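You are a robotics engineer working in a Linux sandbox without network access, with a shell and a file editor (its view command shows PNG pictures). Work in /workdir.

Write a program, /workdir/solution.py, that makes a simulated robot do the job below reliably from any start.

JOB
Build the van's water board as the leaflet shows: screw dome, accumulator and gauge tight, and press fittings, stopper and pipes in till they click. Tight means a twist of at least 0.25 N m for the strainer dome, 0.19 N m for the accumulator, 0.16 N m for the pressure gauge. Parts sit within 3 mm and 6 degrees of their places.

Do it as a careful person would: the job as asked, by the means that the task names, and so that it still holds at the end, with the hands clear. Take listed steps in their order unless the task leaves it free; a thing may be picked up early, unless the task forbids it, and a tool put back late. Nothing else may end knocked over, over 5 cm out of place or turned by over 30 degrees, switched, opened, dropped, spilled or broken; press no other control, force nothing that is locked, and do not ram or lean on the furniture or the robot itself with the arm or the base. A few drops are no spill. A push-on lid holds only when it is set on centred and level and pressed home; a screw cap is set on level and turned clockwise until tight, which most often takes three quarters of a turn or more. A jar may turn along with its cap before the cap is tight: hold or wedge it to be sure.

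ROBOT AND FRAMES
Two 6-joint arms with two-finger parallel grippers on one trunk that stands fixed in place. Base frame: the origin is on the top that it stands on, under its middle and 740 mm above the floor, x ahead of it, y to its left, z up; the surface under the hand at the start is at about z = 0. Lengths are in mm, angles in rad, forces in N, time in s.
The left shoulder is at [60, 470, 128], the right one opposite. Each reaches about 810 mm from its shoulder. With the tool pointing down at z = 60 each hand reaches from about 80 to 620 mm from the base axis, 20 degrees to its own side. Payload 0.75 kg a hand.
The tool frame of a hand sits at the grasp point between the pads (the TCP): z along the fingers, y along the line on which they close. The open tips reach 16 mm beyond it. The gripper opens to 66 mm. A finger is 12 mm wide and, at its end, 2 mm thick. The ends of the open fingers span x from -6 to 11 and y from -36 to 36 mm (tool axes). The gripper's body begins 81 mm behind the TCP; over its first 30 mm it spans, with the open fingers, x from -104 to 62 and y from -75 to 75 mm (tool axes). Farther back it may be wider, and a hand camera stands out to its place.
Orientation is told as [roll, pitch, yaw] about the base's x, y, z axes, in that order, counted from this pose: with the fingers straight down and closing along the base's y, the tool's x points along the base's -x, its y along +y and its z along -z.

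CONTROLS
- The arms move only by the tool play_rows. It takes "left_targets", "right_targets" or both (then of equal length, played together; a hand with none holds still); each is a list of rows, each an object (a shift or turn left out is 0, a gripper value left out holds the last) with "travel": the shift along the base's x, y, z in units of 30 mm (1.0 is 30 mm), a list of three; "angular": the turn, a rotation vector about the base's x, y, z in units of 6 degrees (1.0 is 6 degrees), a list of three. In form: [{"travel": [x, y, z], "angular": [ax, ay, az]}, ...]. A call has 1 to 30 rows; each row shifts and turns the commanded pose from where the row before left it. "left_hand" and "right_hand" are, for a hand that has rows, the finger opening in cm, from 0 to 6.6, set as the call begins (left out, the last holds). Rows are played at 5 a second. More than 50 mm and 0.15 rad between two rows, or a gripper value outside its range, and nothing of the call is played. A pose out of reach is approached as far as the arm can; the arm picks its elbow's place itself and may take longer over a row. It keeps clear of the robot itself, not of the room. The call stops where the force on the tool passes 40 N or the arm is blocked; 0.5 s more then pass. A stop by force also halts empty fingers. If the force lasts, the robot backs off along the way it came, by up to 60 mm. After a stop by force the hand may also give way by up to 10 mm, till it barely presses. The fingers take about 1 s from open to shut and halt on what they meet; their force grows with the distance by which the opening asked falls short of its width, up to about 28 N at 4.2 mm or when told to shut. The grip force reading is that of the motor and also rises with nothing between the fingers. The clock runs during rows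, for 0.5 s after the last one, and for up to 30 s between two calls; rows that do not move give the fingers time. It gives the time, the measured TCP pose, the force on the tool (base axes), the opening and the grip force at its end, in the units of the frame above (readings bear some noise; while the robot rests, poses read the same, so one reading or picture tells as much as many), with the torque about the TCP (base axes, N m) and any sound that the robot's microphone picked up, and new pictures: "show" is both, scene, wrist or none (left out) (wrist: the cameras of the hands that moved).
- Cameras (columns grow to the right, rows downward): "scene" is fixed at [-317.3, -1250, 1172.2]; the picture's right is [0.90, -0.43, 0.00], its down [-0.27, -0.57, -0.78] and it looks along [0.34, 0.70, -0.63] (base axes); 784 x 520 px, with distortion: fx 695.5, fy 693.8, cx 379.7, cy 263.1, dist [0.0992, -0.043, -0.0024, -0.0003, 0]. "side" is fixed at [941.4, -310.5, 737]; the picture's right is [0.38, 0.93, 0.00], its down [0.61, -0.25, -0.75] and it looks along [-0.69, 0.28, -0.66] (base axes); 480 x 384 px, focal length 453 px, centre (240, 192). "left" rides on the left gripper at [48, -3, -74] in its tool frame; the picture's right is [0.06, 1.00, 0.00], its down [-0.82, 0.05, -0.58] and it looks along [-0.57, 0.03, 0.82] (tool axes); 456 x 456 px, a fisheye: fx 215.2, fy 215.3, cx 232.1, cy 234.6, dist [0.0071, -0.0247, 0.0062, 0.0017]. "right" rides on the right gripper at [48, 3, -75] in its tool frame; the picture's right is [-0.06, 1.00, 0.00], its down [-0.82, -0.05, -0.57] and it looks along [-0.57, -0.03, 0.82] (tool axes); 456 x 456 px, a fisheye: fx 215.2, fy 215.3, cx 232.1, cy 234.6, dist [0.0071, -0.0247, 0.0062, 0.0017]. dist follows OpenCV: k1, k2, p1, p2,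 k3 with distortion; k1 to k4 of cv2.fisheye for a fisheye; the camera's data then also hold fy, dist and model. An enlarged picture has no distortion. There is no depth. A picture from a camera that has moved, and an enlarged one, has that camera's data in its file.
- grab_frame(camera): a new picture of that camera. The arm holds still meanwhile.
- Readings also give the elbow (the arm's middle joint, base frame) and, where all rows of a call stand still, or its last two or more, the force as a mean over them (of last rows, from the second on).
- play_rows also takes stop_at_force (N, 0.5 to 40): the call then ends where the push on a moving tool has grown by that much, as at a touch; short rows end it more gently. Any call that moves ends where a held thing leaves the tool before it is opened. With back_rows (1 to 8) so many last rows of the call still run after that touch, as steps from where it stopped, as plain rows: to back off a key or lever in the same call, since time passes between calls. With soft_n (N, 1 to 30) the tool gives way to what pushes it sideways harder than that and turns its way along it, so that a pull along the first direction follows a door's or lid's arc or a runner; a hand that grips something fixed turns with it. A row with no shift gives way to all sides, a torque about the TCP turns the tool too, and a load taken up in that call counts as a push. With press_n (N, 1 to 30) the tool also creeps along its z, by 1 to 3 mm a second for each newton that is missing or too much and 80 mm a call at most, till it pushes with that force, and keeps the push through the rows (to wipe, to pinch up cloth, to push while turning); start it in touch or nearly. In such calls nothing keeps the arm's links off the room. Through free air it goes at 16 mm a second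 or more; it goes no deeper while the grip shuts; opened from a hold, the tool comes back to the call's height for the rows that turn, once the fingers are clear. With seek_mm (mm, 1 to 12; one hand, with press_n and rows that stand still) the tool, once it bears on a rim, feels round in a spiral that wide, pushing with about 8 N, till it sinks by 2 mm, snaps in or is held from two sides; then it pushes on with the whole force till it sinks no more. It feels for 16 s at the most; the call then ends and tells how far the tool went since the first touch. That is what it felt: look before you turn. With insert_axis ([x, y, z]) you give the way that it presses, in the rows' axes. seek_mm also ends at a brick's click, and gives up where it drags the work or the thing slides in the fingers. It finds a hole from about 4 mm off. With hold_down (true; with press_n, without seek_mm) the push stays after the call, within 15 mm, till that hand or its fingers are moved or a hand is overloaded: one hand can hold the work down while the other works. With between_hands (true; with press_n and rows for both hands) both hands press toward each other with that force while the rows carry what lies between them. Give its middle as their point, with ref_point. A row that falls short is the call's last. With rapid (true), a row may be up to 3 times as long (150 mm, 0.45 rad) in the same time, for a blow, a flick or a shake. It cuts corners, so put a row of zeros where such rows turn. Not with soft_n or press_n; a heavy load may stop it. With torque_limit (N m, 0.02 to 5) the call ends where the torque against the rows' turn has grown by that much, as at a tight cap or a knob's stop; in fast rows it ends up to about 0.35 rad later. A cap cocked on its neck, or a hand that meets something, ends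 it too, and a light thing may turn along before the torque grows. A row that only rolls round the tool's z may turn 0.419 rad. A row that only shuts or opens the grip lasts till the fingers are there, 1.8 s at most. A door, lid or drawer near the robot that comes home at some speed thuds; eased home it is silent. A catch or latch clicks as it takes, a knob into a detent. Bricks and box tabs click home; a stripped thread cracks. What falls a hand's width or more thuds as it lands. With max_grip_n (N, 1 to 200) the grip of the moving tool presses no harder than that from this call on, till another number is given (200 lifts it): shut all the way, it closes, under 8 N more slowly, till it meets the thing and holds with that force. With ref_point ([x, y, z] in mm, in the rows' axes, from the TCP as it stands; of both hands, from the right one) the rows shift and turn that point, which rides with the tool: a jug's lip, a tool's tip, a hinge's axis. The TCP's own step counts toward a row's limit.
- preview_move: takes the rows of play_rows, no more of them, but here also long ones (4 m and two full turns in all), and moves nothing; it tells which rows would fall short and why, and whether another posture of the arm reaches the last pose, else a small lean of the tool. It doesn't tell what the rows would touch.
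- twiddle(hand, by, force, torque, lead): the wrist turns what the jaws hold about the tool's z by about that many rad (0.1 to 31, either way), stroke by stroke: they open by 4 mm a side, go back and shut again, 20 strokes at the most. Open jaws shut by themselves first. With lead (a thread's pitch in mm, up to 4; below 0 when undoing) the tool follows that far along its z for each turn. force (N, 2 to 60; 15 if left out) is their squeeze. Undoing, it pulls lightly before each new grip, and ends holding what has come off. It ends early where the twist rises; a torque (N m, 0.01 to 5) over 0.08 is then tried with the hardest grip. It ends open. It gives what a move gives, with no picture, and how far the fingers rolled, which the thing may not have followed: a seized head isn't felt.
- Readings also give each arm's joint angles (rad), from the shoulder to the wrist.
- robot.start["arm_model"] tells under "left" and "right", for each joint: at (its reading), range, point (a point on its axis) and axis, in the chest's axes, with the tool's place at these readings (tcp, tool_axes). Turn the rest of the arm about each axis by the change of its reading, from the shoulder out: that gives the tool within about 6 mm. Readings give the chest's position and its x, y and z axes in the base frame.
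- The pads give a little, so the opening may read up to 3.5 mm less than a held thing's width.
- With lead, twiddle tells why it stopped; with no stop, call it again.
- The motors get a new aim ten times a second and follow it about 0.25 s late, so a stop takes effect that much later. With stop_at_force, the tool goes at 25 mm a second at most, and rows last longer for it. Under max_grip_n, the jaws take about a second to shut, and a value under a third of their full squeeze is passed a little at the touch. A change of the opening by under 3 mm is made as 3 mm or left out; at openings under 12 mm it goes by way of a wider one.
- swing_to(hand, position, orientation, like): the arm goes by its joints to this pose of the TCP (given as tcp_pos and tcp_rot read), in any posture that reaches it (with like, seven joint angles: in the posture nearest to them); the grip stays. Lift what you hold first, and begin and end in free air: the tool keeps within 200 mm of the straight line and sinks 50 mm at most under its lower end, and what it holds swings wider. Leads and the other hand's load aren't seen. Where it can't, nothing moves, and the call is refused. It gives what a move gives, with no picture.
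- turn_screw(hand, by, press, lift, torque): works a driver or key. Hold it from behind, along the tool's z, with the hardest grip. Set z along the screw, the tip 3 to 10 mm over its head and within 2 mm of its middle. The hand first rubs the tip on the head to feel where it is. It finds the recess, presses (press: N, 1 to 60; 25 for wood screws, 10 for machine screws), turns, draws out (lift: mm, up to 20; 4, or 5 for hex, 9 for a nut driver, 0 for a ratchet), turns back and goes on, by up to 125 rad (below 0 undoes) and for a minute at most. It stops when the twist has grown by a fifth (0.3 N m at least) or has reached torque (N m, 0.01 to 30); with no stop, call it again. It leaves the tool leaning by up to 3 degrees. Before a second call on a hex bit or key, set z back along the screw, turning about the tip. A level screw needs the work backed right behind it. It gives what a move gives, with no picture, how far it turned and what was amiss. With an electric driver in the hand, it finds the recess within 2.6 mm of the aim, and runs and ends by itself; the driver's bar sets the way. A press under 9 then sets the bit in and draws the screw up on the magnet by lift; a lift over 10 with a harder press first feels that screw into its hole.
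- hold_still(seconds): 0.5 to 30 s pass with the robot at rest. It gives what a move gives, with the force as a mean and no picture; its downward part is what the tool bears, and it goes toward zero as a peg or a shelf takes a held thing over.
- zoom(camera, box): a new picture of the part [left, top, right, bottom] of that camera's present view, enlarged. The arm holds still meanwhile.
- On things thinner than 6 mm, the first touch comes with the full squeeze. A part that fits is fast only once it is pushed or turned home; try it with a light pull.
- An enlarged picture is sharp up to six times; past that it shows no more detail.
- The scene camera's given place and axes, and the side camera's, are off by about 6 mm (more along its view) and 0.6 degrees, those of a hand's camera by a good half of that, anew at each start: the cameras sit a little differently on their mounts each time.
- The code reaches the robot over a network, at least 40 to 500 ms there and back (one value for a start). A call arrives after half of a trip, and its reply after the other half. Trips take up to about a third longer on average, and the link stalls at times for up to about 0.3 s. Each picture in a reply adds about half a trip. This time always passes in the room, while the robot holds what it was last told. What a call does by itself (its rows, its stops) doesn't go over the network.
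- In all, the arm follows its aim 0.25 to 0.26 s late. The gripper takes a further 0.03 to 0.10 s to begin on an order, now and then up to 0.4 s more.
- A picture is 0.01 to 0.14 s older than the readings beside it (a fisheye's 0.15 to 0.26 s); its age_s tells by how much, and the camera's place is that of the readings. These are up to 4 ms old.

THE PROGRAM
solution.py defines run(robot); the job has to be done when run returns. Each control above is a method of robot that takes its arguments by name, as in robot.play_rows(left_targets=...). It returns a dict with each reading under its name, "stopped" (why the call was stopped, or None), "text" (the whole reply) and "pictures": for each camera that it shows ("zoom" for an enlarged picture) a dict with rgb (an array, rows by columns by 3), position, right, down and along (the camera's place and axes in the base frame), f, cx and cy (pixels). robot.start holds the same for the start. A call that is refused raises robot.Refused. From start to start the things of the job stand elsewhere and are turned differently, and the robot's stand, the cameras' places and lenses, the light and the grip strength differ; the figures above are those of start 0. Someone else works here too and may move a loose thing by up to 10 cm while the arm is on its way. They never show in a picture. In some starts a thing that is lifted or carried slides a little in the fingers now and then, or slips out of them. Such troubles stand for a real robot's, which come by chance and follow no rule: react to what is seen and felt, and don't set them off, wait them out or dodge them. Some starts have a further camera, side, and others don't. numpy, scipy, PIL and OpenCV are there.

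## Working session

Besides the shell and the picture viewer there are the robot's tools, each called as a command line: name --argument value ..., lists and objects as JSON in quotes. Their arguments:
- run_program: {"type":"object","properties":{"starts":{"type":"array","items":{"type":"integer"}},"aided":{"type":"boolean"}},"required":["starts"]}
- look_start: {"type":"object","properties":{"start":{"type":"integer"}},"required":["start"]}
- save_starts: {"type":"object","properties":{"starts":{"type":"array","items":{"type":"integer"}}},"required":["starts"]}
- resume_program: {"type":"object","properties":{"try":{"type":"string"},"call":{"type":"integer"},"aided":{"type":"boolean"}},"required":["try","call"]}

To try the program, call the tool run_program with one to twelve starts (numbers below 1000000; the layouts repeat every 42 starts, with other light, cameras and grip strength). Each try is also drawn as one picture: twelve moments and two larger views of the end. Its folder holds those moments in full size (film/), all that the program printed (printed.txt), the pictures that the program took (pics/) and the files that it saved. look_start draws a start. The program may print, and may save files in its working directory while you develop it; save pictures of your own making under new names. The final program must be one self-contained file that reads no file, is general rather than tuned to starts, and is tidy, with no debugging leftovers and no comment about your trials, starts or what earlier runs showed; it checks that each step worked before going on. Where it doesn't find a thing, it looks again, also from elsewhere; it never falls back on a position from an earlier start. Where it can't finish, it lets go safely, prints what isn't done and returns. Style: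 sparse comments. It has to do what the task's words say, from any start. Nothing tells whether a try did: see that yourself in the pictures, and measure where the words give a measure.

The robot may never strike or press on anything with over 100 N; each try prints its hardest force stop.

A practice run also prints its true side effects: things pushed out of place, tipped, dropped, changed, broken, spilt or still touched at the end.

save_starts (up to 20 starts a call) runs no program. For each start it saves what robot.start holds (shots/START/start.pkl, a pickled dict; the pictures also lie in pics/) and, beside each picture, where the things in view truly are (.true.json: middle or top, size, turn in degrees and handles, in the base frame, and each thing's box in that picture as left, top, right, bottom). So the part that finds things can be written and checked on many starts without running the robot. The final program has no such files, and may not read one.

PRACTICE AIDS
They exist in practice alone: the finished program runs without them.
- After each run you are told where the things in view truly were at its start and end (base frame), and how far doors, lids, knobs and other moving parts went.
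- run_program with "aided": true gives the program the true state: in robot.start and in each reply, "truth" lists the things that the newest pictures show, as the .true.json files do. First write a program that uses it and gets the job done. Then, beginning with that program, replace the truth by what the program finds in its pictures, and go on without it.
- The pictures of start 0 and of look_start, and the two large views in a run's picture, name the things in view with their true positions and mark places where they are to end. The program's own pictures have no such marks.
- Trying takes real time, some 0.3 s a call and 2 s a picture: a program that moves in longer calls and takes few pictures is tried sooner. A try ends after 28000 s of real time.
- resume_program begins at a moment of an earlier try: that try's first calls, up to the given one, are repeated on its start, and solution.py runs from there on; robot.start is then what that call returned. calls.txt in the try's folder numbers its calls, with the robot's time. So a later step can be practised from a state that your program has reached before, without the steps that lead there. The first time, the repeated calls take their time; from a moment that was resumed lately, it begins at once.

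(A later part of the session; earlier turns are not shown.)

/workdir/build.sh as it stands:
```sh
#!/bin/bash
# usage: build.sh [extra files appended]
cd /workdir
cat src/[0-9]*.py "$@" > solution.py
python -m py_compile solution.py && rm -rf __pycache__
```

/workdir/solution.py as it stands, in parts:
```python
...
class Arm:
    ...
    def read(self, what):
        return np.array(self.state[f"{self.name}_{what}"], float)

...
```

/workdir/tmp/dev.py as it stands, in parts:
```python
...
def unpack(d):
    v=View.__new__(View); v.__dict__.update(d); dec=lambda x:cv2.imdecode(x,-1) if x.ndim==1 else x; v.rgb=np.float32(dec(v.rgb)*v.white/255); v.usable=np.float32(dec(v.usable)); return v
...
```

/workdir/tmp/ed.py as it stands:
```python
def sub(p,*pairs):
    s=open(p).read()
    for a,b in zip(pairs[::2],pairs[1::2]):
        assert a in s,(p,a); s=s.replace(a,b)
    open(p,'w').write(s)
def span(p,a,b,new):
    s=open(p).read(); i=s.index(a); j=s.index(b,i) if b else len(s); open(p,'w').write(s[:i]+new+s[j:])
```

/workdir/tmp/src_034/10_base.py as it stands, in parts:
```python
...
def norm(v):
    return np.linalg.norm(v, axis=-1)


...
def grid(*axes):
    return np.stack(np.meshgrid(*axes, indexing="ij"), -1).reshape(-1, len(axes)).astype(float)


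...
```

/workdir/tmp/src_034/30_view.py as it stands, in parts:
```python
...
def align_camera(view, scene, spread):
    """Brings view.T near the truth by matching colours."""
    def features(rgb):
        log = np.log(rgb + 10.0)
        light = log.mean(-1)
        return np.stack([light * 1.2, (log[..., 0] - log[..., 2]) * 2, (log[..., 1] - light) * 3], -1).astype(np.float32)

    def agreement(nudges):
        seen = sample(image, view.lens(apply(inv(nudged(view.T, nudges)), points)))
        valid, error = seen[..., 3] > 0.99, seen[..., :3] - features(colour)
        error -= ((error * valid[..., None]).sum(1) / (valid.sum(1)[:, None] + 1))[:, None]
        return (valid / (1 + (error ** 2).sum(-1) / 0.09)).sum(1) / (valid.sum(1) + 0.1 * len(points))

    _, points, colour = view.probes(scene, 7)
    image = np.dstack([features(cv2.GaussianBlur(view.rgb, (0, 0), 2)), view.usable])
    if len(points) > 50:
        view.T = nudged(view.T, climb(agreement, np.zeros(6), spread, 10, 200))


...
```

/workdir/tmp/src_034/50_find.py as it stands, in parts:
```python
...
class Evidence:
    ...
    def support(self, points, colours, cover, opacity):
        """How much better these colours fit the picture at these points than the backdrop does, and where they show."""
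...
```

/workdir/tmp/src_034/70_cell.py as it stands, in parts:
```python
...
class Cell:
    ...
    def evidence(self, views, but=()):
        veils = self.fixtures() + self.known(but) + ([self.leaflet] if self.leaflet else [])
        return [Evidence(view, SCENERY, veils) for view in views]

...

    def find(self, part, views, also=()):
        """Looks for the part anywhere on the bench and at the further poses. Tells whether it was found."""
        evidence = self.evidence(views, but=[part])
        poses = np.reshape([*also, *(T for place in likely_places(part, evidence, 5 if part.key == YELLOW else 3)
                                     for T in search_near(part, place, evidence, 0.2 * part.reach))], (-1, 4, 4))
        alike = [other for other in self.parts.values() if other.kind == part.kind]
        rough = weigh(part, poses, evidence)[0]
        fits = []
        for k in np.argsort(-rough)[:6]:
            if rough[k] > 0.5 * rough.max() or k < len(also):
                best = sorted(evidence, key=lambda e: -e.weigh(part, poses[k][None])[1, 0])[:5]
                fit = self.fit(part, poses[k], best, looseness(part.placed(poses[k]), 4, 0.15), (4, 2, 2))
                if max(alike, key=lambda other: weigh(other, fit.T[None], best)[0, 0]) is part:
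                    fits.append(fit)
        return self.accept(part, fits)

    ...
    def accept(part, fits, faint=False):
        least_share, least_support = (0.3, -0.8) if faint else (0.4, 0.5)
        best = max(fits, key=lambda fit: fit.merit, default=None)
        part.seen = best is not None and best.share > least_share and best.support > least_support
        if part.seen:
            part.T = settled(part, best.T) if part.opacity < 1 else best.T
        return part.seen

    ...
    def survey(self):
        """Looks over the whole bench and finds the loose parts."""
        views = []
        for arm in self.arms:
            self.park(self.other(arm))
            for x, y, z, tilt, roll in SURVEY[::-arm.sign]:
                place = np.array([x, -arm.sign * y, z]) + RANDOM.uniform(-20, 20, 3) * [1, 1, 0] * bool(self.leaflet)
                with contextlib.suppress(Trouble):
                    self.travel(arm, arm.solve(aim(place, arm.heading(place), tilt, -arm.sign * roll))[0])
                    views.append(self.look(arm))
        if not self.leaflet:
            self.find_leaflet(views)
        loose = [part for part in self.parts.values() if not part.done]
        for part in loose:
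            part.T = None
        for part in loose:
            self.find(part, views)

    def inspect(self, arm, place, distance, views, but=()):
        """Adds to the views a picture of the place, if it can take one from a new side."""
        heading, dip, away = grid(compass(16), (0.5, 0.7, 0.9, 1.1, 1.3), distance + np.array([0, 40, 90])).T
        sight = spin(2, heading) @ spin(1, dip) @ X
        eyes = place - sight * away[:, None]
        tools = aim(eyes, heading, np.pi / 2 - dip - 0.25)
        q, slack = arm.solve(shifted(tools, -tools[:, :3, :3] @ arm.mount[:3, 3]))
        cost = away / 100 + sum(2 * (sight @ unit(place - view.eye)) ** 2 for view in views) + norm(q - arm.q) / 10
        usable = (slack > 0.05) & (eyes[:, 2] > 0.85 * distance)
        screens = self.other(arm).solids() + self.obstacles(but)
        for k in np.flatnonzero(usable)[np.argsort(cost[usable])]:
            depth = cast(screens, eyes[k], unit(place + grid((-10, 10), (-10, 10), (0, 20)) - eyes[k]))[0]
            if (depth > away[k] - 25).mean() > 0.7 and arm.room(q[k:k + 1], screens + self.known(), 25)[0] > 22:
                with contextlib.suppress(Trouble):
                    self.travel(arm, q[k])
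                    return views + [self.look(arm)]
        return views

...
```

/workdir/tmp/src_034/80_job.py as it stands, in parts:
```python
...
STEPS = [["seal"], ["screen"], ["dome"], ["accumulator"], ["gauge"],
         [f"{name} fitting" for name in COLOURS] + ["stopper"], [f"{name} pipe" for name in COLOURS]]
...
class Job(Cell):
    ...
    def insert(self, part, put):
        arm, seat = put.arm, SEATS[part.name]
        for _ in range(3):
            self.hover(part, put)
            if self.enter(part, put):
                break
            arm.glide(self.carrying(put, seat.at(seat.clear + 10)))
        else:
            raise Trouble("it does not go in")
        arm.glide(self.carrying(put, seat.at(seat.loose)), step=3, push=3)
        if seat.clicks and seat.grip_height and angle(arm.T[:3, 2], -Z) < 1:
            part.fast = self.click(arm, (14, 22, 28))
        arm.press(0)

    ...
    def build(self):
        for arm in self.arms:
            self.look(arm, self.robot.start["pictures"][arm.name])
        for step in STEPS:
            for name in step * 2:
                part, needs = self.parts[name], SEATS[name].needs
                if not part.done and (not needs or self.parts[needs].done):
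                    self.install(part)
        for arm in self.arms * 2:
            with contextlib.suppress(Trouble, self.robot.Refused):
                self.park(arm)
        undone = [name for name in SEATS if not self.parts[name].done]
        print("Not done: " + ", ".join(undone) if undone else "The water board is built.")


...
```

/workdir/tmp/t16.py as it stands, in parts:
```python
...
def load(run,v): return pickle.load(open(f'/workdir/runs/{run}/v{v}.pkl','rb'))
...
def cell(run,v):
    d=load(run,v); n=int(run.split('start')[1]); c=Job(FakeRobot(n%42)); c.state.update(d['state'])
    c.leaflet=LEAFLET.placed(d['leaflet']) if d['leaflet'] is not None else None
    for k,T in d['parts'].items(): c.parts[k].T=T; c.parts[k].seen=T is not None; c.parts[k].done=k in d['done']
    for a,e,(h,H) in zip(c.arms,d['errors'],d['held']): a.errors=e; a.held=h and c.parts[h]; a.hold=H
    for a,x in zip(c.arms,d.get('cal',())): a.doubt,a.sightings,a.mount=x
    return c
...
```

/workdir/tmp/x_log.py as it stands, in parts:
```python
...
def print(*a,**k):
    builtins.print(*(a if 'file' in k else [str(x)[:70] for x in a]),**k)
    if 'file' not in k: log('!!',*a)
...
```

View /workdir/tmp/a.png

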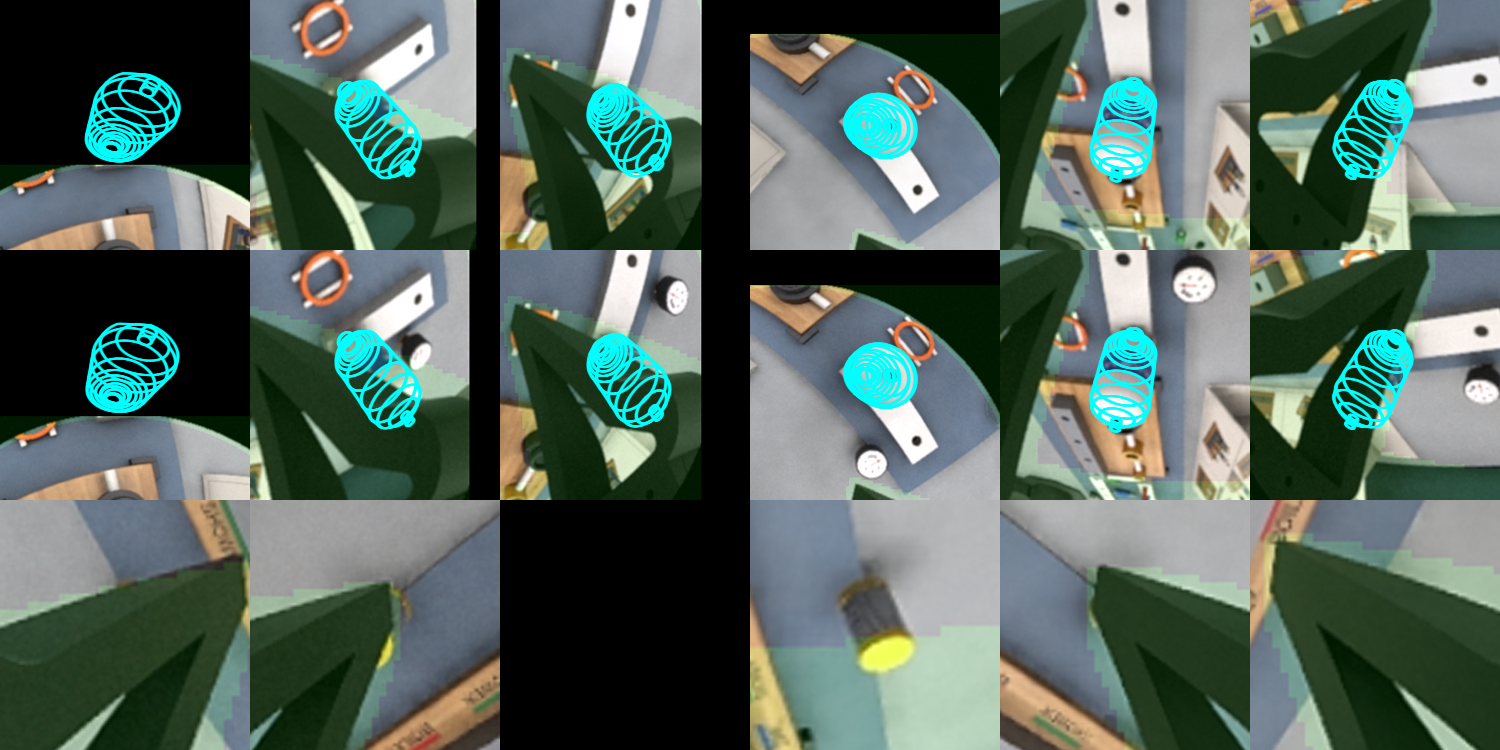

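```bash
cd /workdir/tmp; grep -h -B1 'not where it was' ../runs/034_*/dbg.txt ../runs/025_start[45]*/dbg.txt ../runs/025_start6[2-9]/dbg.txt ../runs/022_*/dbg.txt | grep UNSEEN | tr '\n' '|'; echo; cat > t26.py <<'E'
from t16 import *
run='034_start68'; c=cell(run,15)
for p in c.parts.values(): p.T=None
E=c.evidence([unpack(load(run,v)['view']) for v in range(3,15)])
xs,ys=np.arange(100,641,45),np.arange(-480,481,30)
P=grid(xs,ys,[22]); n=sum(e.support(P,np.ones(3),1,1)[1]*(norm(P-e.view.eye)<420) for e in E).reshape(len(xs),-1)
for x,r in zip(xs,n): print(x,''.join(str(min(k,9)) for k in r))
E
python t26.py
```

```text
 UNSEEN green fitting [5.7 .33 1.0]| UNSEEN stopper [-.00 .00 -1.1]| UNSEEN accumulator [3.8 .35 .34]| UNSEEN red fitting [-.22 .07 -.82]| UNSEEN stopper [6.1 .35 1.3]| UNSEEN screen [-.00 .00 -.94]| UNSEEN accumulator [18.7 .39 1.2]| UNSEEN accumulator [12.9 .40 .78]| UNSEEN blue fitting [-.74 .13 -.81]| UNSEEN accumulator [5.5 .36 .69]| UNSEEN dome [-.01 .01 -2.3]| UNSEEN dome [-1.4 .17 -2.1]| UNSEEN screen [-.00 .00 -1.1]| UNSEEN accumulator [8.8 .47 .45]|
100 000002221112234323443311232220000
145 000013333333333222334443333322000
190 222343333345533222335443333333332
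235 333443333445554434445544333334333
280 444221200140000000000034333445544
325 455543322430000000000034223345544
370 444200000130000000000043234445444
415 344455322330000000000033000034442
460 233444322332234324322233234444322
505 223334322000000000000000334433222
550 222444332000000000000000224432222
595 222211122000000000000000211112222
640 122211111000000000000000111112221
```

```bash
cd /workdir; python - <<'E'
exec(open('tmp/ed.py').read())
span('src/70_cell.py','        loose = [part for part in self.parts.values() if not part.done]','\n    def inspect','''        last_seen = {part: [part.T] * part.seen for part in self.parts.values() if not part.done}
        for part in last_seen:
            part.T, part.seen = None, False
        for part in [*last_seen] * 3:
            if not part.seen:
                self.find(part, views, last_seen[part])
''')
sub('src/70_cell.py',"part.seen = best is not None and best.share > least_share and best.support > least_support","part.seen = bool(best and best.share > least_share and best.support > least_support)","def find(self, part, views, also=()):","def find(self, part, views, also):")
sub('src/80_job.py','''        for step in STEPS:
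''','''        for _ in range(3):
            with contextlib.suppress(Trouble, self.robot.Refused):
                if not all(part.seen for part in self.parts.values()):
                    self.survey()
        for step in STEPS:
''')
E
./build.sh; awk 'length>124{print FILENAME": "FNR": "length}' solution.py; wc -l solution.py; python - <<'E'
import ast,re
s=open('/workdir/solution.py').read(); t=ast.parse(s)
names={n.name for n in ast.walk(t) if isinstance(n,(ast.FunctionDef,ast.ClassDef))}|{n.id for n in ast.walk(t) if isinstance(n,ast.Name)}|{n.attr for n in ast.walk(t) if isinstance(n,ast.Attribute) and isinstance(n.ctx,ast.Store)}
import builtins
print([n for n in names if len(re.findall(r'\b'+n+r'\b',s))<2 and not hasattr(builtins,n)]); print(re.findall(r'truth|open\(|pickle|print\(.*',s))
E
cd tmp; cat > t27.py <<'E'
from t16 import *
run='034_start68'; c=cell(run,15); V=iter([unpack(load(run,v)['view']) for v in range(3,15)]*2)
c.park=c.travel=lambda *a:None; c.look=lambda a:next(V)
for p in c.parts.values(): p.T,p.seen=None,False
for k in range(2):
    t=time.time(); c.survey(); print(round(time.time()-t),[p.name for p in c.parts.values() if not p.seen],c.parts['screen'].centre)
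E
python t27.py
```

```text
1881 solution.py
[]
['truth', 'print(f"{part.name}: {trouble}")', 'print("Not done: " + ", ".join(undone) if undone else "The water board is built.")']
31 [] [190.89  11.77  28.99]
28 [] [190.93  11.99  28.52]
```

```bash
cd /workdir; sed -i 's/Brings view.T near the truth by matching colours./Fits view.T roughly by matching colours./' src/30_view.py; ./build.sh; grep -c truth solution.py; cp solution.py tmp/sol_035.py
```

```text
0
```

run_program --starts '[1014,1017,1018,1022,1023,1029,1031,1032,1045,1053,1076,1079]'

```text
start 1014: the program ran to its end; ended at 1475 s after 787 calls; force stops 0; side effects: none; picture: runs/035_start1014/film.png
truly, at the start (base frame, mm): dome seal middle [325.0, 230.0, 19.0], turned -90.0 degrees; strainer screen middle [499.0, 348.0, 15.0], turned 87.0 degrees; strainer dome middle [313.0, 315.0, 34.0], turned 111.0 degrees; accumulator middle [100.0, 250.0, 27.0], turned -47.0 degrees; pressure gauge middle [469.0, 258.0, 32.0], turned -83.0 degrees; check fitting middle [440.0, -433.0, 21.0], turned 154.0 degrees; pipe tail middle [380.0, -320.0, 49.0], turned -90.0 degrees; check fitting middle [202.0, -284.0, 21.0], turned 72.0 degrees; pipe tail middle [380.0, -390.0, 49.0], turned -90.0 degrees; check fitting middle [258.0, -448.0, 21.0], turned 73.0 degrees; pipe tail middle [380.0, -250.0, 49.0], turned -90.0 degrees; port stopper middle [415.0, -368.0, 20.0], turned 107.0 degrees; manifold plate middle [340.0, -20.0, 36.0], turned -90.0 degrees; water kit board middle [330.0, -20.0, 15.0], turned -90.0 degrees; water board leaflet middle [592.0, 6.0, 133.0], turned -89.0 degrees
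truly, at the end (base frame, mm): dome seal middle [382.0, 88.0, 51.0], turned 92.0 degrees; strainer screen middle [382.0, 88.0, 73.0], turned -93.0 degrees; strainer dome middle [382.0, 88.0, 78.0], turned 108.0 degrees; accumulator middle [382.0, -20.0, 107.0], turned 53.0 degrees; pressure gauge middle [382.0, -125.0, 66.0], turned -112.0 degrees; check fitting middle [294.0, 88.0, 67.0], turned -134.0 degrees; pipe tail middle [294.0, 88.0, 119.0], turned -152.0 degrees; check fitting middle [294.0, 16.0, 67.0], turned -150.0 degrees; pipe tail middle [294.0, 16.0, 119.0], turned -147.0 degrees; check fitting middle [294.0, -56.0, 67.0], turned -164.0 degrees; pipe tail middle [294.0, -56.0, 119.0], turned 162.0 degrees; port stopper middle [294.0, -128.0, 55.0], turned -78.0 degrees; orange t-shirt middle [398.0, -757.0, 32.0], its own corners (two of the hem, then the upper outer ends) [[337.0, -761.0, 2.0], [390.0, -755.0, 1.0], [431.0, -858.0, 1.0], [347.0, -682.0, 1.0]], the middle of its top edge [481.0, -766.0, 3.0], 18% lying open
truly, parts that move: label printer cover turns from 0 (shut) to 110 (open) degrees: -0 at the start, -0 to -0 on the way, -0 at the end
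The water board is built.

start 1017: the program ran to its end; ended at 1433 s after 793 calls; force stops 0; side effects: none; picture: runs/035_start1017/film.png
truly, at the start (base frame, mm): dome seal middle [325.0, 230.0, 19.0], turned -90.0 degrees; strainer screen middle [209.0, 95.0, 31.0], turned 28.0 degrees; strainer dome middle [303.0, 407.0, 34.0], turned 43.0 degrees; accumulator middle [410.0, 230.0, 81.0], turned -90.0 degrees; pressure gauge middle [450.0, 325.0, 32.0], turned -122.0 degrees; check fitting middle [345.0, -417.0, 21.0], turned 81.0 degrees; pipe tail middle [380.0, -320.0, 49.0], turned -90.0 degrees; check fitting middle [216.0, -63.0, 21.0], turned 83.0 degrees; pipe tail middle [380.0, -390.0, 49.0], turned -90.0 degrees; check fitting middle [471.0, -271.0, 21.0], turned -57.0 degrees; pipe tail middle [380.0, -250.0, 49.0], turned -90.0 degrees; port stopper middle [498.0, -349.0, 11.0], turned 14.0 degrees; manifold plate middle [340.0, -20.0, 36.0], turned -90.0 degrees; water kit board middle [330.0, -20.0, 15.0], turned -90.0 degrees; water board leaflet middle [588.0, 3.0, 133.0], turned -91.0 degrees
truly, at the end (base frame, mm): dome seal middle [382.0, 88.0, 51.0], turned -91.0 degrees; strainer screen middle [382.0, 88.0, 73.0], turned 143.0 degrees; strainer dome middle [382.0, 88.0, 78.0], turned 34.0 degrees; accumulator middle [382.0, -20.0, 107.0], turned 159.0 degrees; pressure gauge middle [381.0, -125.0, 66.0], turned -142.0 degrees; check fitting middle [294.0, 88.0, 67.0], turned -135.0 degrees; pipe tail middle [294.0, 88.0, 119.0], turned 49.0 degrees; check fitting middle [294.0, 16.0, 67.0], turned -150.0 degrees; pipe tail middle [294.0, 16.0, 119.0], turned -165.0 degrees; check fitting middle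 [293.0, -56.0, 67.0], turned 166.0 degrees; pipe tail middle [293.0, -56.0, 119.0], turned -150.0 degrees; port stopper middle [293.0, -128.0, 55.0], turned 26.0 degrees; orange t-shirt middle [398.0, -757.0, 32.0], its own corners (two of the hem, then the upper outer ends) [[337.0, -761.0, 2.0], [390.0, -755.0, 1.0], [431.0, -858.0, 1.0], [347.0, -682.0, 1.0]], the middle of its top edge [481.0, -766.0, 3.0], 18% lying open
The water board is built.

start 1018: the program ran to its end; ended at 1508 s after 812 calls; force stops 0; side effects: none; picture: runs/035_start1018/film.png
truly, at the start (base frame, mm): dome seal middle [325.0, 230.0, 19.0], turned -90.0 degrees; strainer screen middle [217.0, 183.0, 31.0], turned 16.0 degrees; strainer dome middle [285.0, 399.0, 34.0], turned 98.0 degrees; accumulator middle [410.0, 230.0, 81.0], turned -90.0 degrees; pressure gauge middle [194.0, 311.0, 32.0], turned 113.0 degrees; check fitting middle [296.0, -216.0, 21.0], turned 10.0 degrees; pipe tail middle [380.0, -320.0, 49.0], turned -90.0 degrees; check fitting middle [465.0, -345.0, 21.0], turned 69.0 degrees; pipe tail middle [380.0, -390.0, 49.0], turned -90.0 degrees; check fitting middle [416.0, -322.0, 21.0], turned -12.0 degrees; pipe tail middle [380.0, -250.0, 49.0], turned -90.0 degrees; port stopper middle [214.0, -2.0, 20.0], turned -19.0 degrees; manifold plate middle [340.0, -20.0, 36.0], turned -90.0 degrees; water kit board middle [330.0, -20.0, 15.0], turned -90.0 degrees; water board leaflet middle [598.0, -27.0, 133.0], turned -91.0 degrees
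truly, at the end (base frame, mm): dome seal middle [381.0, 88.0, 51.0], turned 164.0 degrees; strainer screen middle [383.0, 87.0, 73.0], turned -151.0 degrees; strainer dome middle [382.0, 88.0, 78.0], turned 34.0 degrees; accumulator middle [382.0, -20.0, 107.0], turned 178.0 degrees; pressure gauge middle [381.0, -125.0, 66.0], turned -145.0 degrees; check fitting middle [294.0, 88.0, 67.0], turned 180.0 degrees; pipe tail middle [294.0, 88.0, 119.0], turned -147.0 degrees; check fitting middle [294.0, 16.0, 67.0], turned -134.0 degrees; pipe tail middle [294.0, 16.0, 119.0], turned -151.0 degrees; check fitting middle [294.0, -56.0, 67.0], turned -164.0 degrees; pipe tail middle [294.0, -56.0, 119.0], turned 174.0 degrees; port stopper middle [293.0, -128.0, 55.0], turned -9.0 degrees; orange t-shirt middle [398.0, -757.0, 32.0], its own corners (two of the hem, then the upper outer ends) [[337.0, -761.0, 2.0], [390.0, -755.0, 1.0], [431.0, -858.0, 1.0], [347.0, -682.0, 1.0]], the middle of its top edge [481.0, -766.0, 3.0], 18% lying open
The water board is built.

start 1022: the program ran to its end; ended at 1578 s after 827 calls; force stops 0; side effects: none; picture: runs/035_start1022/film.png
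truly, at the start (base frame, mm): dome seal middle [325.0, 230.0, 19.0], turned -90.0 degrees; strainer screen middle [202.0, -10.0, 31.0], turned 171.0 degrees; strainer dome middle [231.0, 242.0, 34.0], turned 34.0 degrees; accumulator middle [586.0, 263.0, 27.0], turned 171.0 degrees; pressure gauge middle [233.0, 353.0, 32.0], turned -155.0 degrees; check fitting middle [439.0, -352.0, 21.0], turned 76.0 degrees; pipe tail middle [380.0, -320.0, 49.0], turned -90.0 degrees; check fitting middle [310.0, -358.0, 21.0], turned -3.0 degrees; pipe tail middle [380.0, -390.0, 49.0], turned -90.0 degrees; check fitting middle [211.0, -383.0, 21.0], turned -95.0 degrees; pipe tail middle [380.0, -250.0, 49.0], turned -90.0 degrees; port stopper middle [202.0, -124.0, 20.0], turned -2.0 degrees; manifold plate middle [340.0, -20.0, 36.0], turned -90.0 degrees; water kit board middle [330.0, -20.0, 15.0], turned -90.0 degrees; water board leaflet middle [595.0, -138.0, 133.0], turned -89.0 degrees
truly, at the end (base frame, mm): dome seal middle [381.0, 88.0, 51.0], turned -10.0 degrees; strainer screen middle [381.0, 88.0, 73.0], turned -108.0 degrees; strainer dome middle [382.0, 88.0, 78.0], turned 16.0 degrees; accumulator middle [381.0, -20.0, 107.0], turned 53.0 degrees; pressure gauge middle [381.0, -125.0, 66.0], turned 154.0 degrees; check fitting middle [294.0, 88.0, 67.0], turned -131.0 degrees; pipe tail middle [294.0, 88.0, 119.0], turned 45.0 degrees; check fitting middle [294.0, 16.0, 67.0], turned -123.0 degrees; pipe tail middle [294.0, 16.0, 119.0], turned 67.0 degrees; check fitting middle [293.0, -56.0, 67.0], turned -137.0 degrees; pipe tail middle [293.0, -56.0, 119.0], turned -163.0 degrees; port stopper middle [293.0, -128.0, 55.0], turned -106.0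 degrees; orange t-shirt middle [398.0, -757.0, 32.0], its own corners (two of the hem, then the upper outer ends) [[337.0, -761.0, 2.0], [390.0, -755.0, 1.0], [431.0, -858.0, 1.0], [347.0, -682.0, 1.0]], the middle of its top edge [481.0, -766.0, 3.0], 18% lying open
truly, parts that move: label printer cover turns from 0 (shut) to 110 (open) degrees: -0 at the start, -0 to -0 on the way, -0 at the end
gauge: it does not show in the hand
The water board is built.

start 1023: the program ran to its end; ended at 1694 s after 893 calls; force stops 0; side effects: none; picture: runs/035_start1023/film.png
truly, at the start (base frame, mm): dome seal middle [325.0, 230.0, 19.0], turned -90.0 degrees; strainer screen middle [249.0, 436.0, 15.0], turned -2.0 degrees; strainer dome middle [205.0, 320.0, 34.0], turned 121.0 degrees; accumulator middle [410.0, 230.0, 81.0], turned -90.0 degrees; pressure gauge middle [348.0, 326.0, 32.0], turned 24.0 degrees; check fitting middle [223.0, -433.0, 21.0], turned 49.0 degrees; pipe tail middle [380.0, -320.0, 49.0], turned -90.0 degrees; check fitting middle [198.0, -247.0, 21.0], turned -133.0 degrees; pipe tail middle [380.0, -390.0, 49.0], turned -90.0 degrees; check fitting middle [325.0, -434.0, 21.0], turned -35.0 degrees; pipe tail middle [380.0, -250.0, 49.0], turned -90.0 degrees; port stopper middle [344.0, -244.0, 20.0], turned -164.0 degrees; manifold plate middle [340.0, -20.0, 36.0], turned -90.0 degrees; water kit board middle [330.0, -20.0, 15.0], turned -90.0 degrees; water board leaflet middle [595.0, -19.0, 133.0], turned -91.0 degrees
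truly, at the end (base frame, mm): dome seal middle [382.0, 88.0, 51.0], turned -94.0 degrees; strainer screen middle [381.0, 88.0, 73.0], turned -21.0 degrees; strainer dome middle [382.0, 88.0, 78.0], turned 91.0 degrees; accumulator middle [382.0, -20.0, 107.0], turned 161.0 degrees; pressure gauge middle [382.0, -125.0, 66.0], turned -43.0 degrees; check fitting middle [294.0, 88.0, 67.0], turned -157.0 degrees; pipe tail middle [294.0, 88.0, 119.0], turned -145.0 degrees; check fitting middle [294.0, 16.0, 67.0], turned 179.0 degrees; pipe tail middle [294.0, 16.0, 119.0], turned -162.0 degrees; check fitting middle [294.0, -56.0, 67.0], turned -164.0 degrees; pipe tail middle [294.0, -56.0, 119.0], turned -41.0 degrees; port stopper middle [294.0, -128.0, 55.0], turned -44.0 degrees; orange t-shirt middle [398.0, -757.0, 32.0], its own corners (two of the hem, then the upper outer ends) [[337.0, -761.0, 2.0], [390.0, -755.0, 1.0], [431.0, -858.0, 1.0], [347.0, -682.0, 1.0]], the middle of its top edge [481.0, -766.0, 3.0], 18% lying open
truly, parts that move: label printer cover turns from 0 (shut) to 110 (open) degrees: -0 at the start, -0 to -0 on the way, -0 at the end
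accumulator: no clear way for the left arm
stopper: it is not where it was
The water board is built.

start 1029: the program ran to its end; ended at 1440 s after 778 calls; force stops 0; side effects: none; picture: runs/035_start1029/film.png
truly, at the start (base frame, mm): dome seal middle [325.0, 230.0, 19.0], turned -90.0 degrees; strainer screen middle [462.0, 299.0, 31.0], turned -103.0 degrees; strainer dome middle [197.0, 38.0, 34.0], turned 12.0 degrees; accumulator middle [311.0, 337.0, 36.0], turned 114.0 degrees; pressure gauge middle [193.0, 157.0, 32.0], turned 9.0 degrees; check fitting middle [207.0, -107.0, 21.0], turned -60.0 degrees; pipe tail middle [380.0, -320.0, 49.0], turned -90.0 degrees; check fitting middle [460.0, -488.0, 12.0], turned 140.0 degrees; pipe tail middle [380.0, -390.0, 49.0], turned -90.0 degrees; check fitting middle [427.0, -257.0, 21.0], turned -43.0 degrees; pipe tail middle [380.0, -250.0, 49.0], turned -90.0 degrees; port stopper middle [323.0, -420.0, 20.0], turned -153.0 degrees; manifold plate middle [340.0, -20.0, 36.0], turned -90.0 degrees; water kit board middle [330.0, -20.0, 15.0], turned -90.0 degrees; water board leaflet middle [592.0, -65.0, 133.0], turned -90.0 degrees
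truly, at the end (base frame, mm): dome seal middle [382.0, 87.0, 51.0], turned -10.0 degrees; strainer screen middle [381.0, 87.0, 73.0], turned -84.0 degrees; strainer dome middle [382.0, 87.0, 78.0], turned -7.0 degrees; accumulator middle [381.0, -21.0, 107.0], turned -170.0 degrees; pressure gauge middle [381.0, -126.0, 66.0], turned 38.0 degrees; check fitting middle [294.0, 88.0, 67.0], turned -109.0 degrees; pipe tail middle [294.0, 88.0, 119.0], turned -159.0 degrees; check fitting middle [293.0, 16.0, 67.0], turned 33.0 degrees; pipe tail middle [293.0, 16.0, 119.0], turned -120.0 degrees; check fitting middle [293.0, -56.0, 67.0], turned 125.0 degrees; pipe tail middle [293.0, -56.0, 119.0], turned 161.0 degrees; port stopper middle [293.0, -128.0, 55.0], turned -75.0 degrees; orange t-shirt middle [398.0, -757.0, 32.0], its own corners (two of the hem, then the upper outer ends) [[337.0, -761.0, 2.0], [390.0, -755.0, 1.0], [431.0, -858.0, 1.0], [347.0, -682.0, 1.0]], the middle of its top edge [481.0, -766.0, 3.0], 18% lying open
truly, parts that move: label printer cover turns from 0 (shut) to 110 (open) degrees: -0 at the start, -0 to -0 on the way, -0 at the end
The water board is built.

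start 1031: the program ran to its end; ended at 1894 s after 1004 calls; force stops 1, the hardest at 50 N; side effects: none; picture: runs/035_start1031/film.png
truly, at the start (base frame, mm): dome seal middle [325.0, 230.0, 19.0], turned -90.0 degrees; strainer screen middle [197.0, 114.0, 31.0], turned 99.0 degrees; strainer dome middle [330.0, 341.0, 34.0], turned 74.0 degrees; accumulator middle [410.0, 230.0, 81.0], turned -90.0 degrees; pressure gauge middle [456.0, 351.0, 32.0], turned 149.0 degrees; check fitting middle [452.0, -314.0, 21.0], turned 76.0 degrees; pipe tail middle [380.0, -320.0, 49.0], turned -90.0 degrees; check fitting middle [409.0, -482.0, 12.0], turned -44.0 degrees; pipe tail middle [380.0, -390.0, 49.0], turned -90.0 degrees; check fitting middle [260.0, -517.0, 12.0], turned 99.0 degrees; pipe tail middle [380.0, -250.0, 49.0], turned -90.0 degrees; port stopper middle [310.0, -387.0, 20.0], turned 30.0 degrees; manifold plate middle [340.0, -20.0, 36.0], turned -90.0 degrees; water kit board middle [330.0, -20.0, 15.0], turned -90.0 degrees; water board leaflet middle [600.0, -76.0, 133.0], turned -89.0 degrees
truly, at the end (base frame, mm): dome seal middle [382.0, 88.0, 51.0], turned 163.0 degrees; strainer screen middle [381.0, 88.0, 73.0], turned -77.0 degrees; strainer dome middle [382.0, 88.0, 78.0], turned 65.0 degrees; accumulator middle [382.0, -20.0, 107.0], turned 164.0 degrees; pressure gauge middle [381.0, -125.0, 66.0], turned 117.0 degrees; check fitting middle [294.0, 88.0, 67.0], turned 106.0 degrees; pipe tail middle [294.0, 88.0, 119.0], turned -111.0 degrees; check fitting middle [294.0, 16.0, 67.0], turned -22.0 degrees; pipe tail middle [294.0, 16.0, 119.0], turned -155.0 degrees; check fitting middle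 [293.0, -56.0, 67.0], turned -120.0 degrees; pipe tail middle [293.0, -56.0, 119.0], turned -3.0 degrees; port stopper middle [293.0, -128.0, 55.0], turned -77.0 degrees; orange t-shirt middle [398.0, -757.0, 32.0], its own corners (two of the hem, then the upper outer ends) [[337.0, -761.0, 2.0], [390.0, -755.0, 1.0], [431.0, -858.0, 1.0], [347.0, -682.0, 1.0]], the middle of its top edge [481.0, -766.0, 3.0], 18% lying open
truly, parts that move: label printer cover turns from 0 (shut) to 110 (open) degrees: -0 at the start, -0 to -0 on the way, -0 at the end
accumulator: it is not where it was
red fitting: the arm fell short
red fitting: stopped in row 3 (right hand): the force on the tool passed its limit at 50 N (the readings are from after the stop); the commanded pose is now the measured one
The water board is built.

start 1032: the program ran to its end; ended at 1597 s after 799 calls; force stops 0; side effects: none; picture: runs/035_start1032/film.png
truly, at the start (base frame, mm): dome seal middle [325.0, 230.0, 19.0], turned -90.0 degrees; strainer screen middle [466.0, 311.0, 31.0], turned -165.0 degrees; strainer dome middle [453.0, 413.0, 32.0], turned 148.0 degrees; accumulator middle [249.0, 217.0, 36.0], turned 79.0 degrees; pressure gauge middle [310.0, 397.0, 32.0], turned 82.0 degrees; check fitting middle [211.0, -257.0, 21.0], turned 150.0 degrees; pipe tail middle [380.0, -320.0, 49.0], turned -90.0 degrees; check fitting middle [223.0, -152.0, 21.0], turned -17.0 degrees; pipe tail middle [380.0, -390.0, 49.0], turned -90.0 degrees; check fitting middle [330.0, -262.0, 21.0], turned -103.0 degrees; pipe tail middle [380.0, -250.0, 49.0], turned -90.0 degrees; port stopper middle [209.0, -398.0, 20.0], turned 16.0 degrees; manifold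 plate middle [340.0, -20.0, 36.0], turned -90.0 degrees; water kit board middle [330.0, -20.0, 15.0], turned -90.0 degrees; water board leaflet middle [600.0, 20.0, 133.0], turned -89.0 degrees
truly, at the end (base frame, mm): dome seal middle [381.0, 89.0, 51.0], turned -18.0 degrees; strainer screen middle [381.0, 87.0, 73.0], turned -154.0 degrees; strainer dome middle [381.0, 88.0, 78.0], turned 40.0 degrees; accumulator middle [381.0, -20.0, 107.0], turned -172.0 degrees; pressure gauge middle [381.0, -125.0, 66.0], turned 151.0 degrees; check fitting middle [293.0, 88.0, 67.0], turned -149.0 degrees; pipe tail middle [293.0, 88.0, 119.0], turned 45.0 degrees; check fitting middle [293.0, 16.0, 67.0], turned -168.0 degrees; pipe tail middle [293.0, 16.0, 119.0], turned -163.0 degrees; check fitting middle [293.0, -56.0, 67.0], turned 172.0 degrees; pipe tail middle [293.0, -56.0, 119.0], turned 146.0 degrees; port stopper middle [293.0, -128.0, 55.0], turned -75.0 degrees; orange t-shirt middle [398.0, -757.0, 32.0], its own corners (two of the hem, then the upper outer ends) [[337.0, -761.0, 2.0], [390.0, -755.0, 1.0], [431.0, -858.0, 1.0], [347.0, -682.0, 1.0]], the middle of its top edge [481.0, -766.0, 3.0], 18% lying open
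The water board is built.

start 1045: the program ran to its end; ended at 1570 s after 813 calls; force stops 0; side effects: none; picture: runs/035_start1045/film.png
truly, at the start (base frame, mm): dome seal middle [325.0, 230.0, 19.0], turned -90.0 degrees; strainer screen middle [202.0, 379.0, 31.0], turned -55.0 degrees; strainer dome middle [244.0, 225.0, 34.0], turned -85.0 degrees; accumulator middle [410.0, 230.0, 81.0], turned -90.0 degrees; pressure gauge middle [199.0, 152.0, 32.0], turned -105.0 degrees; check fitting middle [200.0, -240.0, 21.0], turned -111.0 degrees; pipe tail middle [380.0, -320.0, 49.0], turned -90.0 degrees; check fitting middle [464.0, -244.0, 21.0], turned -4.0 degrees; pipe tail middle [380.0, -390.0, 49.0], turned -90.0 degrees; check fitting middle [464.0, -407.0, 21.0], turned 125.0 degrees; pipe tail middle [380.0, -250.0, 49.0], turned -90.0 degrees; port stopper middle [512.0, -360.0, 11.0], turned -15.0 degrees; manifold plate middle [340.0, -20.0, 36.0], turned -90.0 degrees; water kit board middle [330.0, -20.0, 15.0], turned -90.0 degrees; water board leaflet middle [610.0, -22.0, 133.0], turned -90.0 degrees
truly, at the end (base frame, mm): dome seal middle [382.0, 87.0, 51.0], turned 166.0 degrees; strainer screen middle [381.0, 88.0, 73.0], turned 156.0 degrees; strainer dome middle [382.0, 87.0, 78.0], turned -101.0 degrees; accumulator middle [381.0, -21.0, 107.0], turned 172.0 degrees; pressure gauge middle [381.0, -126.0, 66.0], turned -73.0 degrees; check fitting middle [294.0, 87.0, 67.0], turned -91.0 degrees; pipe tail middle [294.0, 87.0, 119.0], turned -136.0 degrees; check fitting middle [294.0, 15.0, 67.0], turned -153.0 degrees; pipe tail middle [294.0, 15.0, 119.0], turned -142.0 degrees; check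 fitting middle [293.0, -57.0, 67.0], turned 166.0 degrees; pipe tail middle [293.0, -57.0, 119.0], turned -135.0 degrees; port stopper middle [293.0, -129.0, 55.0], turned 75.0 degrees; orange t-shirt middle [398.0, -757.0, 32.0], its own corners (two of the hem, then the upper outer ends) [[337.0, -761.0, 2.0], [390.0, -755.0, 1.0], [431.0, -858.0, 1.0], [347.0, -682.0, 1.0]], the middle of its top edge [481.0, -766.0, 3.0], 18% lying open
truly, parts that move: label printer cover turns from 0 (shut) to 110 (open) degrees: -0 at the start, -0 to -0 on the way, -0 at the end
The water board is built.

start 1053: the program ran to its end; ended at 2002 s after 963 calls; force stops 0; side effects: none; picture: runs/035_start1053/film.png
truly, at the start (base frame, mm): dome seal middle [325.0, 230.0, 19.0], turned -90.0 degrees; strainer screen middle [200.0, 215.0, 31.0], turned -77.0 degrees; strainer dome middle [252.0, 377.0, 34.0], turned 95.0 degrees; accumulator middle [410.0, 230.0, 81.0], turned -90.0 degrees; pressure gauge middle [478.0, 318.0, 23.0], turned -34.0 degrees; check fitting middle [316.0, -341.0, 21.0], turned 73.0 degrees; pipe tail middle [380.0, -320.0, 49.0], turned -90.0 degrees; check fitting middle [303.0, -232.0, 21.0], turned 24.0 degrees; pipe tail middle [380.0, -390.0, 49.0], turned -90.0 degrees; check fitting middle [241.0, -443.0, 21.0], turned 18.0 degrees; pipe tail middle [380.0, -250.0, 49.0], turned -90.0 degrees; port stopper middle [223.0, -396.0, 20.0], turned 64.0 degrees; manifold plate middle [340.0, -20.0, 36.0], turned -90.0 degrees; water kit board middle [330.0, -20.0, 15.0], turned -90.0 degrees; water board leaflet middle [593.0, -90.0, 133.0], turned -91.0 degrees
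truly, at the end (base frame, mm): dome seal middle [382.0, 88.0, 51.0], turned 163.0 degrees; strainer screen middle [382.0, 88.0, 73.0], turned 28.0 degrees; strainer dome middle [382.0, 88.0, 78.0], turned 77.0 degrees; accumulator middle [381.0, -20.0, 107.0], turned -63.0 degrees; pressure gauge middle [381.0, -125.0, 66.0], turned 64.0 degrees; check fitting middle [294.0, 88.0, 67.0], turned -130.0 degrees; pipe tail middle [294.0, 88.0, 119.0], turned -131.0 degrees; check fitting middle [293.0, 16.0, 67.0], turned -149.0 degrees; pipe tail middle [293.0, 16.0, 119.0], turned -154.0 degrees; check fitting middle [293.0, -56.0, 67.0], turned 166.0 degrees; pipe tail middle [293.0, -56.0, 119.0], turned -138.0 degrees; port stopper middle [293.0, -128.0, 55.0], turned -75.0 degrees; orange t-shirt middle [398.0, -757.0, 32.0], its own corners (two of the hem, then the upper outer ends) [[337.0, -761.0, 2.0], [390.0, -755.0, 1.0], [431.0, -858.0, 1.0], [347.0, -682.0, 1.0]], the middle of its top edge [481.0, -766.0, 3.0], 18% lying open
truly, parts that move: label printer cover turns from 0 (shut) to 110 (open) degrees: -0 at the start, -0 to -0 on the way, -0 at the end
accumulator: it is not where it was
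The water board is built.

start 1076: the program ran to its end; ended at 1676 s after 923 calls; force stops 0; side effects: none; picture: runs/035_start1076/film.png
truly, at the start (base frame, mm): dome seal middle [325.0, 230.0, 19.0], turned -90.0 degrees; strainer screen middle [191.0, -9.0, 31.0], turned -34.0 degrees; strainer dome middle [422.0, 405.0, 34.0], turned -131.0 degrees; accumulator middle [410.0, 230.0, 81.0], turned -90.0 degrees; pressure gauge middle [240.0, 350.0, 32.0], turned -180.0 degrees; check fitting middle [468.0, -433.0, 21.0], turned 19.0 degrees; pipe tail middle [380.0, -320.0, 49.0], turned -90.0 degrees; check fitting middle [397.0, -451.0, 21.0], turned -68.0 degrees; pipe tail middle [380.0, -390.0, 49.0], turned -90.0 degrees; check fitting middle [327.0, -444.0, 21.0], turned -42.0 degrees; pipe tail middle [380.0, -250.0, 49.0], turned -90.0 degrees; port stopper middle [207.0, -224.0, 20.0], turned 18.0 degrees; manifold plate middle [340.0, -20.0, 36.0], turned -90.0 degrees; water kit board middle [330.0, -20.0, 15.0], turned -90.0 degrees; water board leaflet middle [595.0, -22.0, 133.0], turned -88.0 degrees
truly, at the end (base frame, mm): dome seal middle [383.0, 88.0, 51.0], turned -71.0 degrees; strainer screen middle [383.0, 88.0, 73.0], turned 5.0 degrees; strainer dome middle [382.0, 88.0, 78.0], turned 112.0 degrees; accumulator middle [382.0, -20.0, 107.0], turned -60.0 degrees; pressure gauge middle [381.0, -125.0, 66.0], turned 117.0 degrees; check fitting middle [294.0, 88.0, 67.0], turned -164.0 degrees; pipe tail middle [294.0, 88.0, 119.0], turned -140.0 degrees; check fitting middle [294.0, 16.0, 67.0], turned -136.0 degrees; pipe tail middle [294.0, 16.0, 119.0], turned -150.0 degrees; check fitting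 middle [294.0, -56.0, 67.0], turned -91.0 degrees; pipe tail middle [294.0, -56.0, 119.0], turned -43.0 degrees; port stopper middle [293.0, -128.0, 55.0], turned -105.0 degrees; orange t-shirt middle [398.0, -757.0, 32.0], its own corners (two of the hem, then the upper outer ends) [[337.0, -761.0, 2.0], [390.0, -755.0, 1.0], [431.0, -858.0, 1.0], [347.0, -682.0, 1.0]], the middle of its top edge [481.0, -766.0, 3.0], 18% lying open
accumulator: it is not where it was
red fitting: it is not where it was
The water board is built.

start 1079: the program ran to its end; ended at 1627 s after 865 calls; force stops 0; side effects: none; picture: runs/035_start1079/film.png
truly, at the start (base frame, mm): dome seal middle [325.0, 230.0, 19.0], turned -90.0 degrees; strainer screen middle [414.0, 400.0, 31.0], turned 101.0 degrees; strainer dome middle [197.0, 20.0, 34.0], turned 30.0 degrees; accumulator middle [582.0, 227.0, 27.0], turned 168.0 degrees; pressure gauge middle [251.0, 254.0, 32.0], turned 29.0 degrees; check fitting middle [337.0, -403.0, 21.0], turned -66.0 degrees; pipe tail middle [380.0, -320.0, 49.0], turned -90.0 degrees; check fitting middle [220.0, -128.0, 21.0], turned 6.0 degrees; pipe tail middle [380.0, -390.0, 49.0], turned -90.0 degrees; check fitting middle [320.0, -281.0, 21.0], turned -47.0 degrees; pipe tail middle [380.0, -250.0, 49.0], turned -90.0 degrees; port stopper middle [222.0, -315.0, 20.0], turned 16.0 degrees; manifold plate middle [340.0, -20.0, 36.0], turned -90.0 degrees; water kit board middle [330.0, -20.0, 15.0], turned -90.0 degrees; water board leaflet middle [593.0, -100.0, 133.0], turned -91.0 degrees
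truly, at the end (base frame, mm): dome seal middle [381.0, 87.0, 51.0], turned -11.0 degrees; strainer screen middle [381.0, 87.0, 73.0], turned 50.0 degrees; strainer dome middle [382.0, 87.0, 78.0], turned 38.0 degrees; accumulator middle [381.0, -21.0, 107.0], turned 53.0 degrees; pressure gauge middle [381.0, -126.0, 66.0], turned 60.0 degrees; check fitting middle [294.0, 88.0, 67.0], turned -120.0 degrees; pipe tail middle [294.0, 88.0, 119.0], turned -165.0 degrees; check fitting middle [293.0, 16.0, 67.0], turned -149.0 degrees; pipe tail middle [293.0, 16.0, 119.0], turned -161.0 degrees; check fitting middle [293.0, -56.0, 67.0], turned 163.0 degrees; pipe tail middle [293.0, -56.0, 119.0], turned 131.0 degrees; port stopper middle [293.0, -128.0, 55.0], turned -78.0 degrees; orange t-shirt middle [398.0, -757.0, 32.0], its own corners (two of the hem, then the upper outer ends) [[337.0, -761.0, 2.0], [390.0, -755.0, 1.0], [431.0, -858.0, 1.0], [347.0, -682.0, 1.0]], the middle of its top edge [481.0, -766.0, 3.0], 18% lying open
The water board is built.
```

```bash
cd /workdir; ls runs/035_start1031 runs/035_start1031/film | head -30 | tr '\n' ' '; grep -v 'play_rows$\|grab_frame$' runs/035_start1031/calls.txt | cut -c1-200 | head; ./build.sh tmp/x_log.py
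```

```text
runs/035_start1031: calls.txt film film.png pics printed.txt solution.py  runs/035_start1031/film: 00_0s.png 01_42s.png 02_127s.png 03_186s.png 04_297s.png 05_425s.png 06_657s.png 07_907s.png 08_1122s.png 09_1311s.png 10_1621s.png 11_1894s.png 
```

run_program --starts '[1031,1023]'

```text
start 1031: the program ran to its end; ended at 1744 s after 895 calls; force stops 0; side effects: none; picture: runs/036_start1031/film.png
truly, at the start (base frame, mm): dome seal middle [325.0, 230.0, 19.0], turned -90.0 degrees; strainer screen middle [197.0, 114.0, 31.0], turned 99.0 degrees; strainer dome middle [330.0, 341.0, 34.0], turned 74.0 degrees; accumulator middle [410.0, 230.0, 81.0], turned -90.0 degrees; pressure gauge middle [456.0, 351.0, 32.0], turned 149.0 degrees; check fitting middle [452.0, -314.0, 21.0], turned 76.0 degrees; pipe tail middle [380.0, -320.0, 49.0], turned -90.0 degrees; check fitting middle [409.0, -482.0, 12.0], turned -44.0 degrees; pipe tail middle [380.0, -390.0, 49.0], turned -90.0 degrees; check fitting middle [260.0, -517.0, 12.0], turned 99.0 degrees; pipe tail middle [380.0, -250.0, 49.0], turned -90.0 degrees; port stopper middle [310.0, -387.0, 20.0], turned 30.0 degrees; manifold plate middle [340.0, -20.0, 36.0], turned -90.0 degrees; water kit board middle [330.0, -20.0, 15.0], turned -90.0 degrees; water board leaflet middle [600.0, -76.0, 133.0], turned -89.0 degrees
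truly, at the end (base frame, mm): dome seal middle [382.0, 88.0, 51.0], turned 168.0 degrees; strainer screen middle [381.0, 88.0, 73.0], turned -122.0 degrees; strainer dome middle [382.0, 88.0, 78.0], turned 56.0 degrees; accumulator middle [381.0, -20.0, 107.0], turned 175.0 degrees; pressure gauge middle [381.0, -125.0, 66.0], turned 110.0 degrees; check fitting middle [294.0, 88.0, 67.0], turned 105.0 degrees; pipe tail middle [294.0, 88.0, 119.0], turned -131.0 degrees; check fitting middle [293.0, 16.0, 67.0], turned -36.0 degrees; pipe tail middle [293.0, 16.0, 119.0], turned 121.0 degrees; check fitting middle [293.0, -56.0, 67.0], turned -105.0 degrees; pipe tail middle [293.0, -56.0, 119.0], turned 161.0 degrees; port stopper middle [293.0, -128.0, 55.0], turned -76.0 degrees; orange t-shirt middle [398.0, -757.0, 32.0], its own corners (two of the hem, then the upper outer ends) [[337.0, -761.0, 2.0], [390.0, -755.0, 1.0], [431.0, -858.0, 1.0], [347.0, -682.0, 1.0]], the middle of its top edge [481.0, -766.0, 3.0], 18% lying open
truly, parts that move: label printer cover turns from 0 (shut) to 110 (open) degrees: -0 at the start, -0 to -0 on the way, -0 at the end
accumulator: no clear way for the left arm
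red fitting: the arm fell short
The water board is built.

start 1023: the program ran to its end; ended at 1664 s after 878 calls; force stops 0; side effects: none; picture: runs/036_start1023/film.png
truly, at the start (base frame, mm): dome seal middle [325.0, 230.0, 19.0], turned -90.0 degrees; strainer screen middle [249.0, 436.0, 15.0], turned -2.0 degrees; strainer dome middle [205.0, 320.0, 34.0], turned 121.0 degrees; accumulator middle [410.0, 230.0, 81.0], turned -90.0 degrees; pressure gauge middle [348.0, 326.0, 32.0], turned 24.0 degrees; check fitting middle [223.0, -433.0, 21.0], turned 49.0 degrees; pipe tail middle [380.0, -320.0, 49.0], turned -90.0 degrees; check fitting middle [198.0, -247.0, 21.0], turned -133.0 degrees; pipe tail middle [380.0, -390.0, 49.0], turned -90.0 degrees; check fitting middle [325.0, -434.0, 21.0], turned -35.0 degrees; pipe tail middle [380.0, -250.0, 49.0], turned -90.0 degrees; port stopper middle [344.0, -244.0, 20.0], turned -164.0 degrees; manifold plate middle [340.0, -20.0, 36.0], turned -90.0 degrees; water kit board middle [330.0, -20.0, 15.0], turned -90.0 degrees; water board leaflet middle [595.0, -19.0, 133.0], turned -91.0 degrees
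truly, at the end (base frame, mm): dome seal middle [382.0, 88.0, 51.0], turned 163.0 degrees; strainer screen middle [382.0, 88.0, 73.0], turned 34.0 degrees; strainer dome middle [382.0, 88.0, 78.0], turned 117.0 degrees; accumulator middle [382.0, -20.0, 107.0], turned 174.0 degrees; pressure gauge middle [382.0, -125.0, 66.0], turned 144.0 degrees; check fitting middle [294.0, 88.0, 67.0], turned -150.0 degrees; pipe tail middle [294.0, 88.0, 119.0], turned -147.0 degrees; check fitting middle [294.0, 16.0, 67.0], turned -180.0 degrees; pipe tail middle [294.0, 16.0, 119.0], turned -153.0 degrees; check fitting middle [294.0, -56.0, 67.0], turned -165.0 degrees; pipe tail middle [294.0, -56.0, 119.0], turned 140.0 degrees; port stopper middle [294.0, -128.0, 55.0], turned -108.0 degrees; orange t-shirt middle [398.0, -757.0, 32.0], its own corners (two of the hem, then the upper outer ends) [[337.0, -761.0, 2.0], [390.0, -755.0, 1.0], [431.0, -858.0, 1.0], [347.0, -682.0, 1.0]], the middle of its top edge [481.0, -766.0, 3.0], 18% lying open
truly, parts that move: label printer cover turns from 0 (shut) to 110 (open) degrees: -0 at the start, -0 to -0 on the way, -0 at the end
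The water board is built.
```

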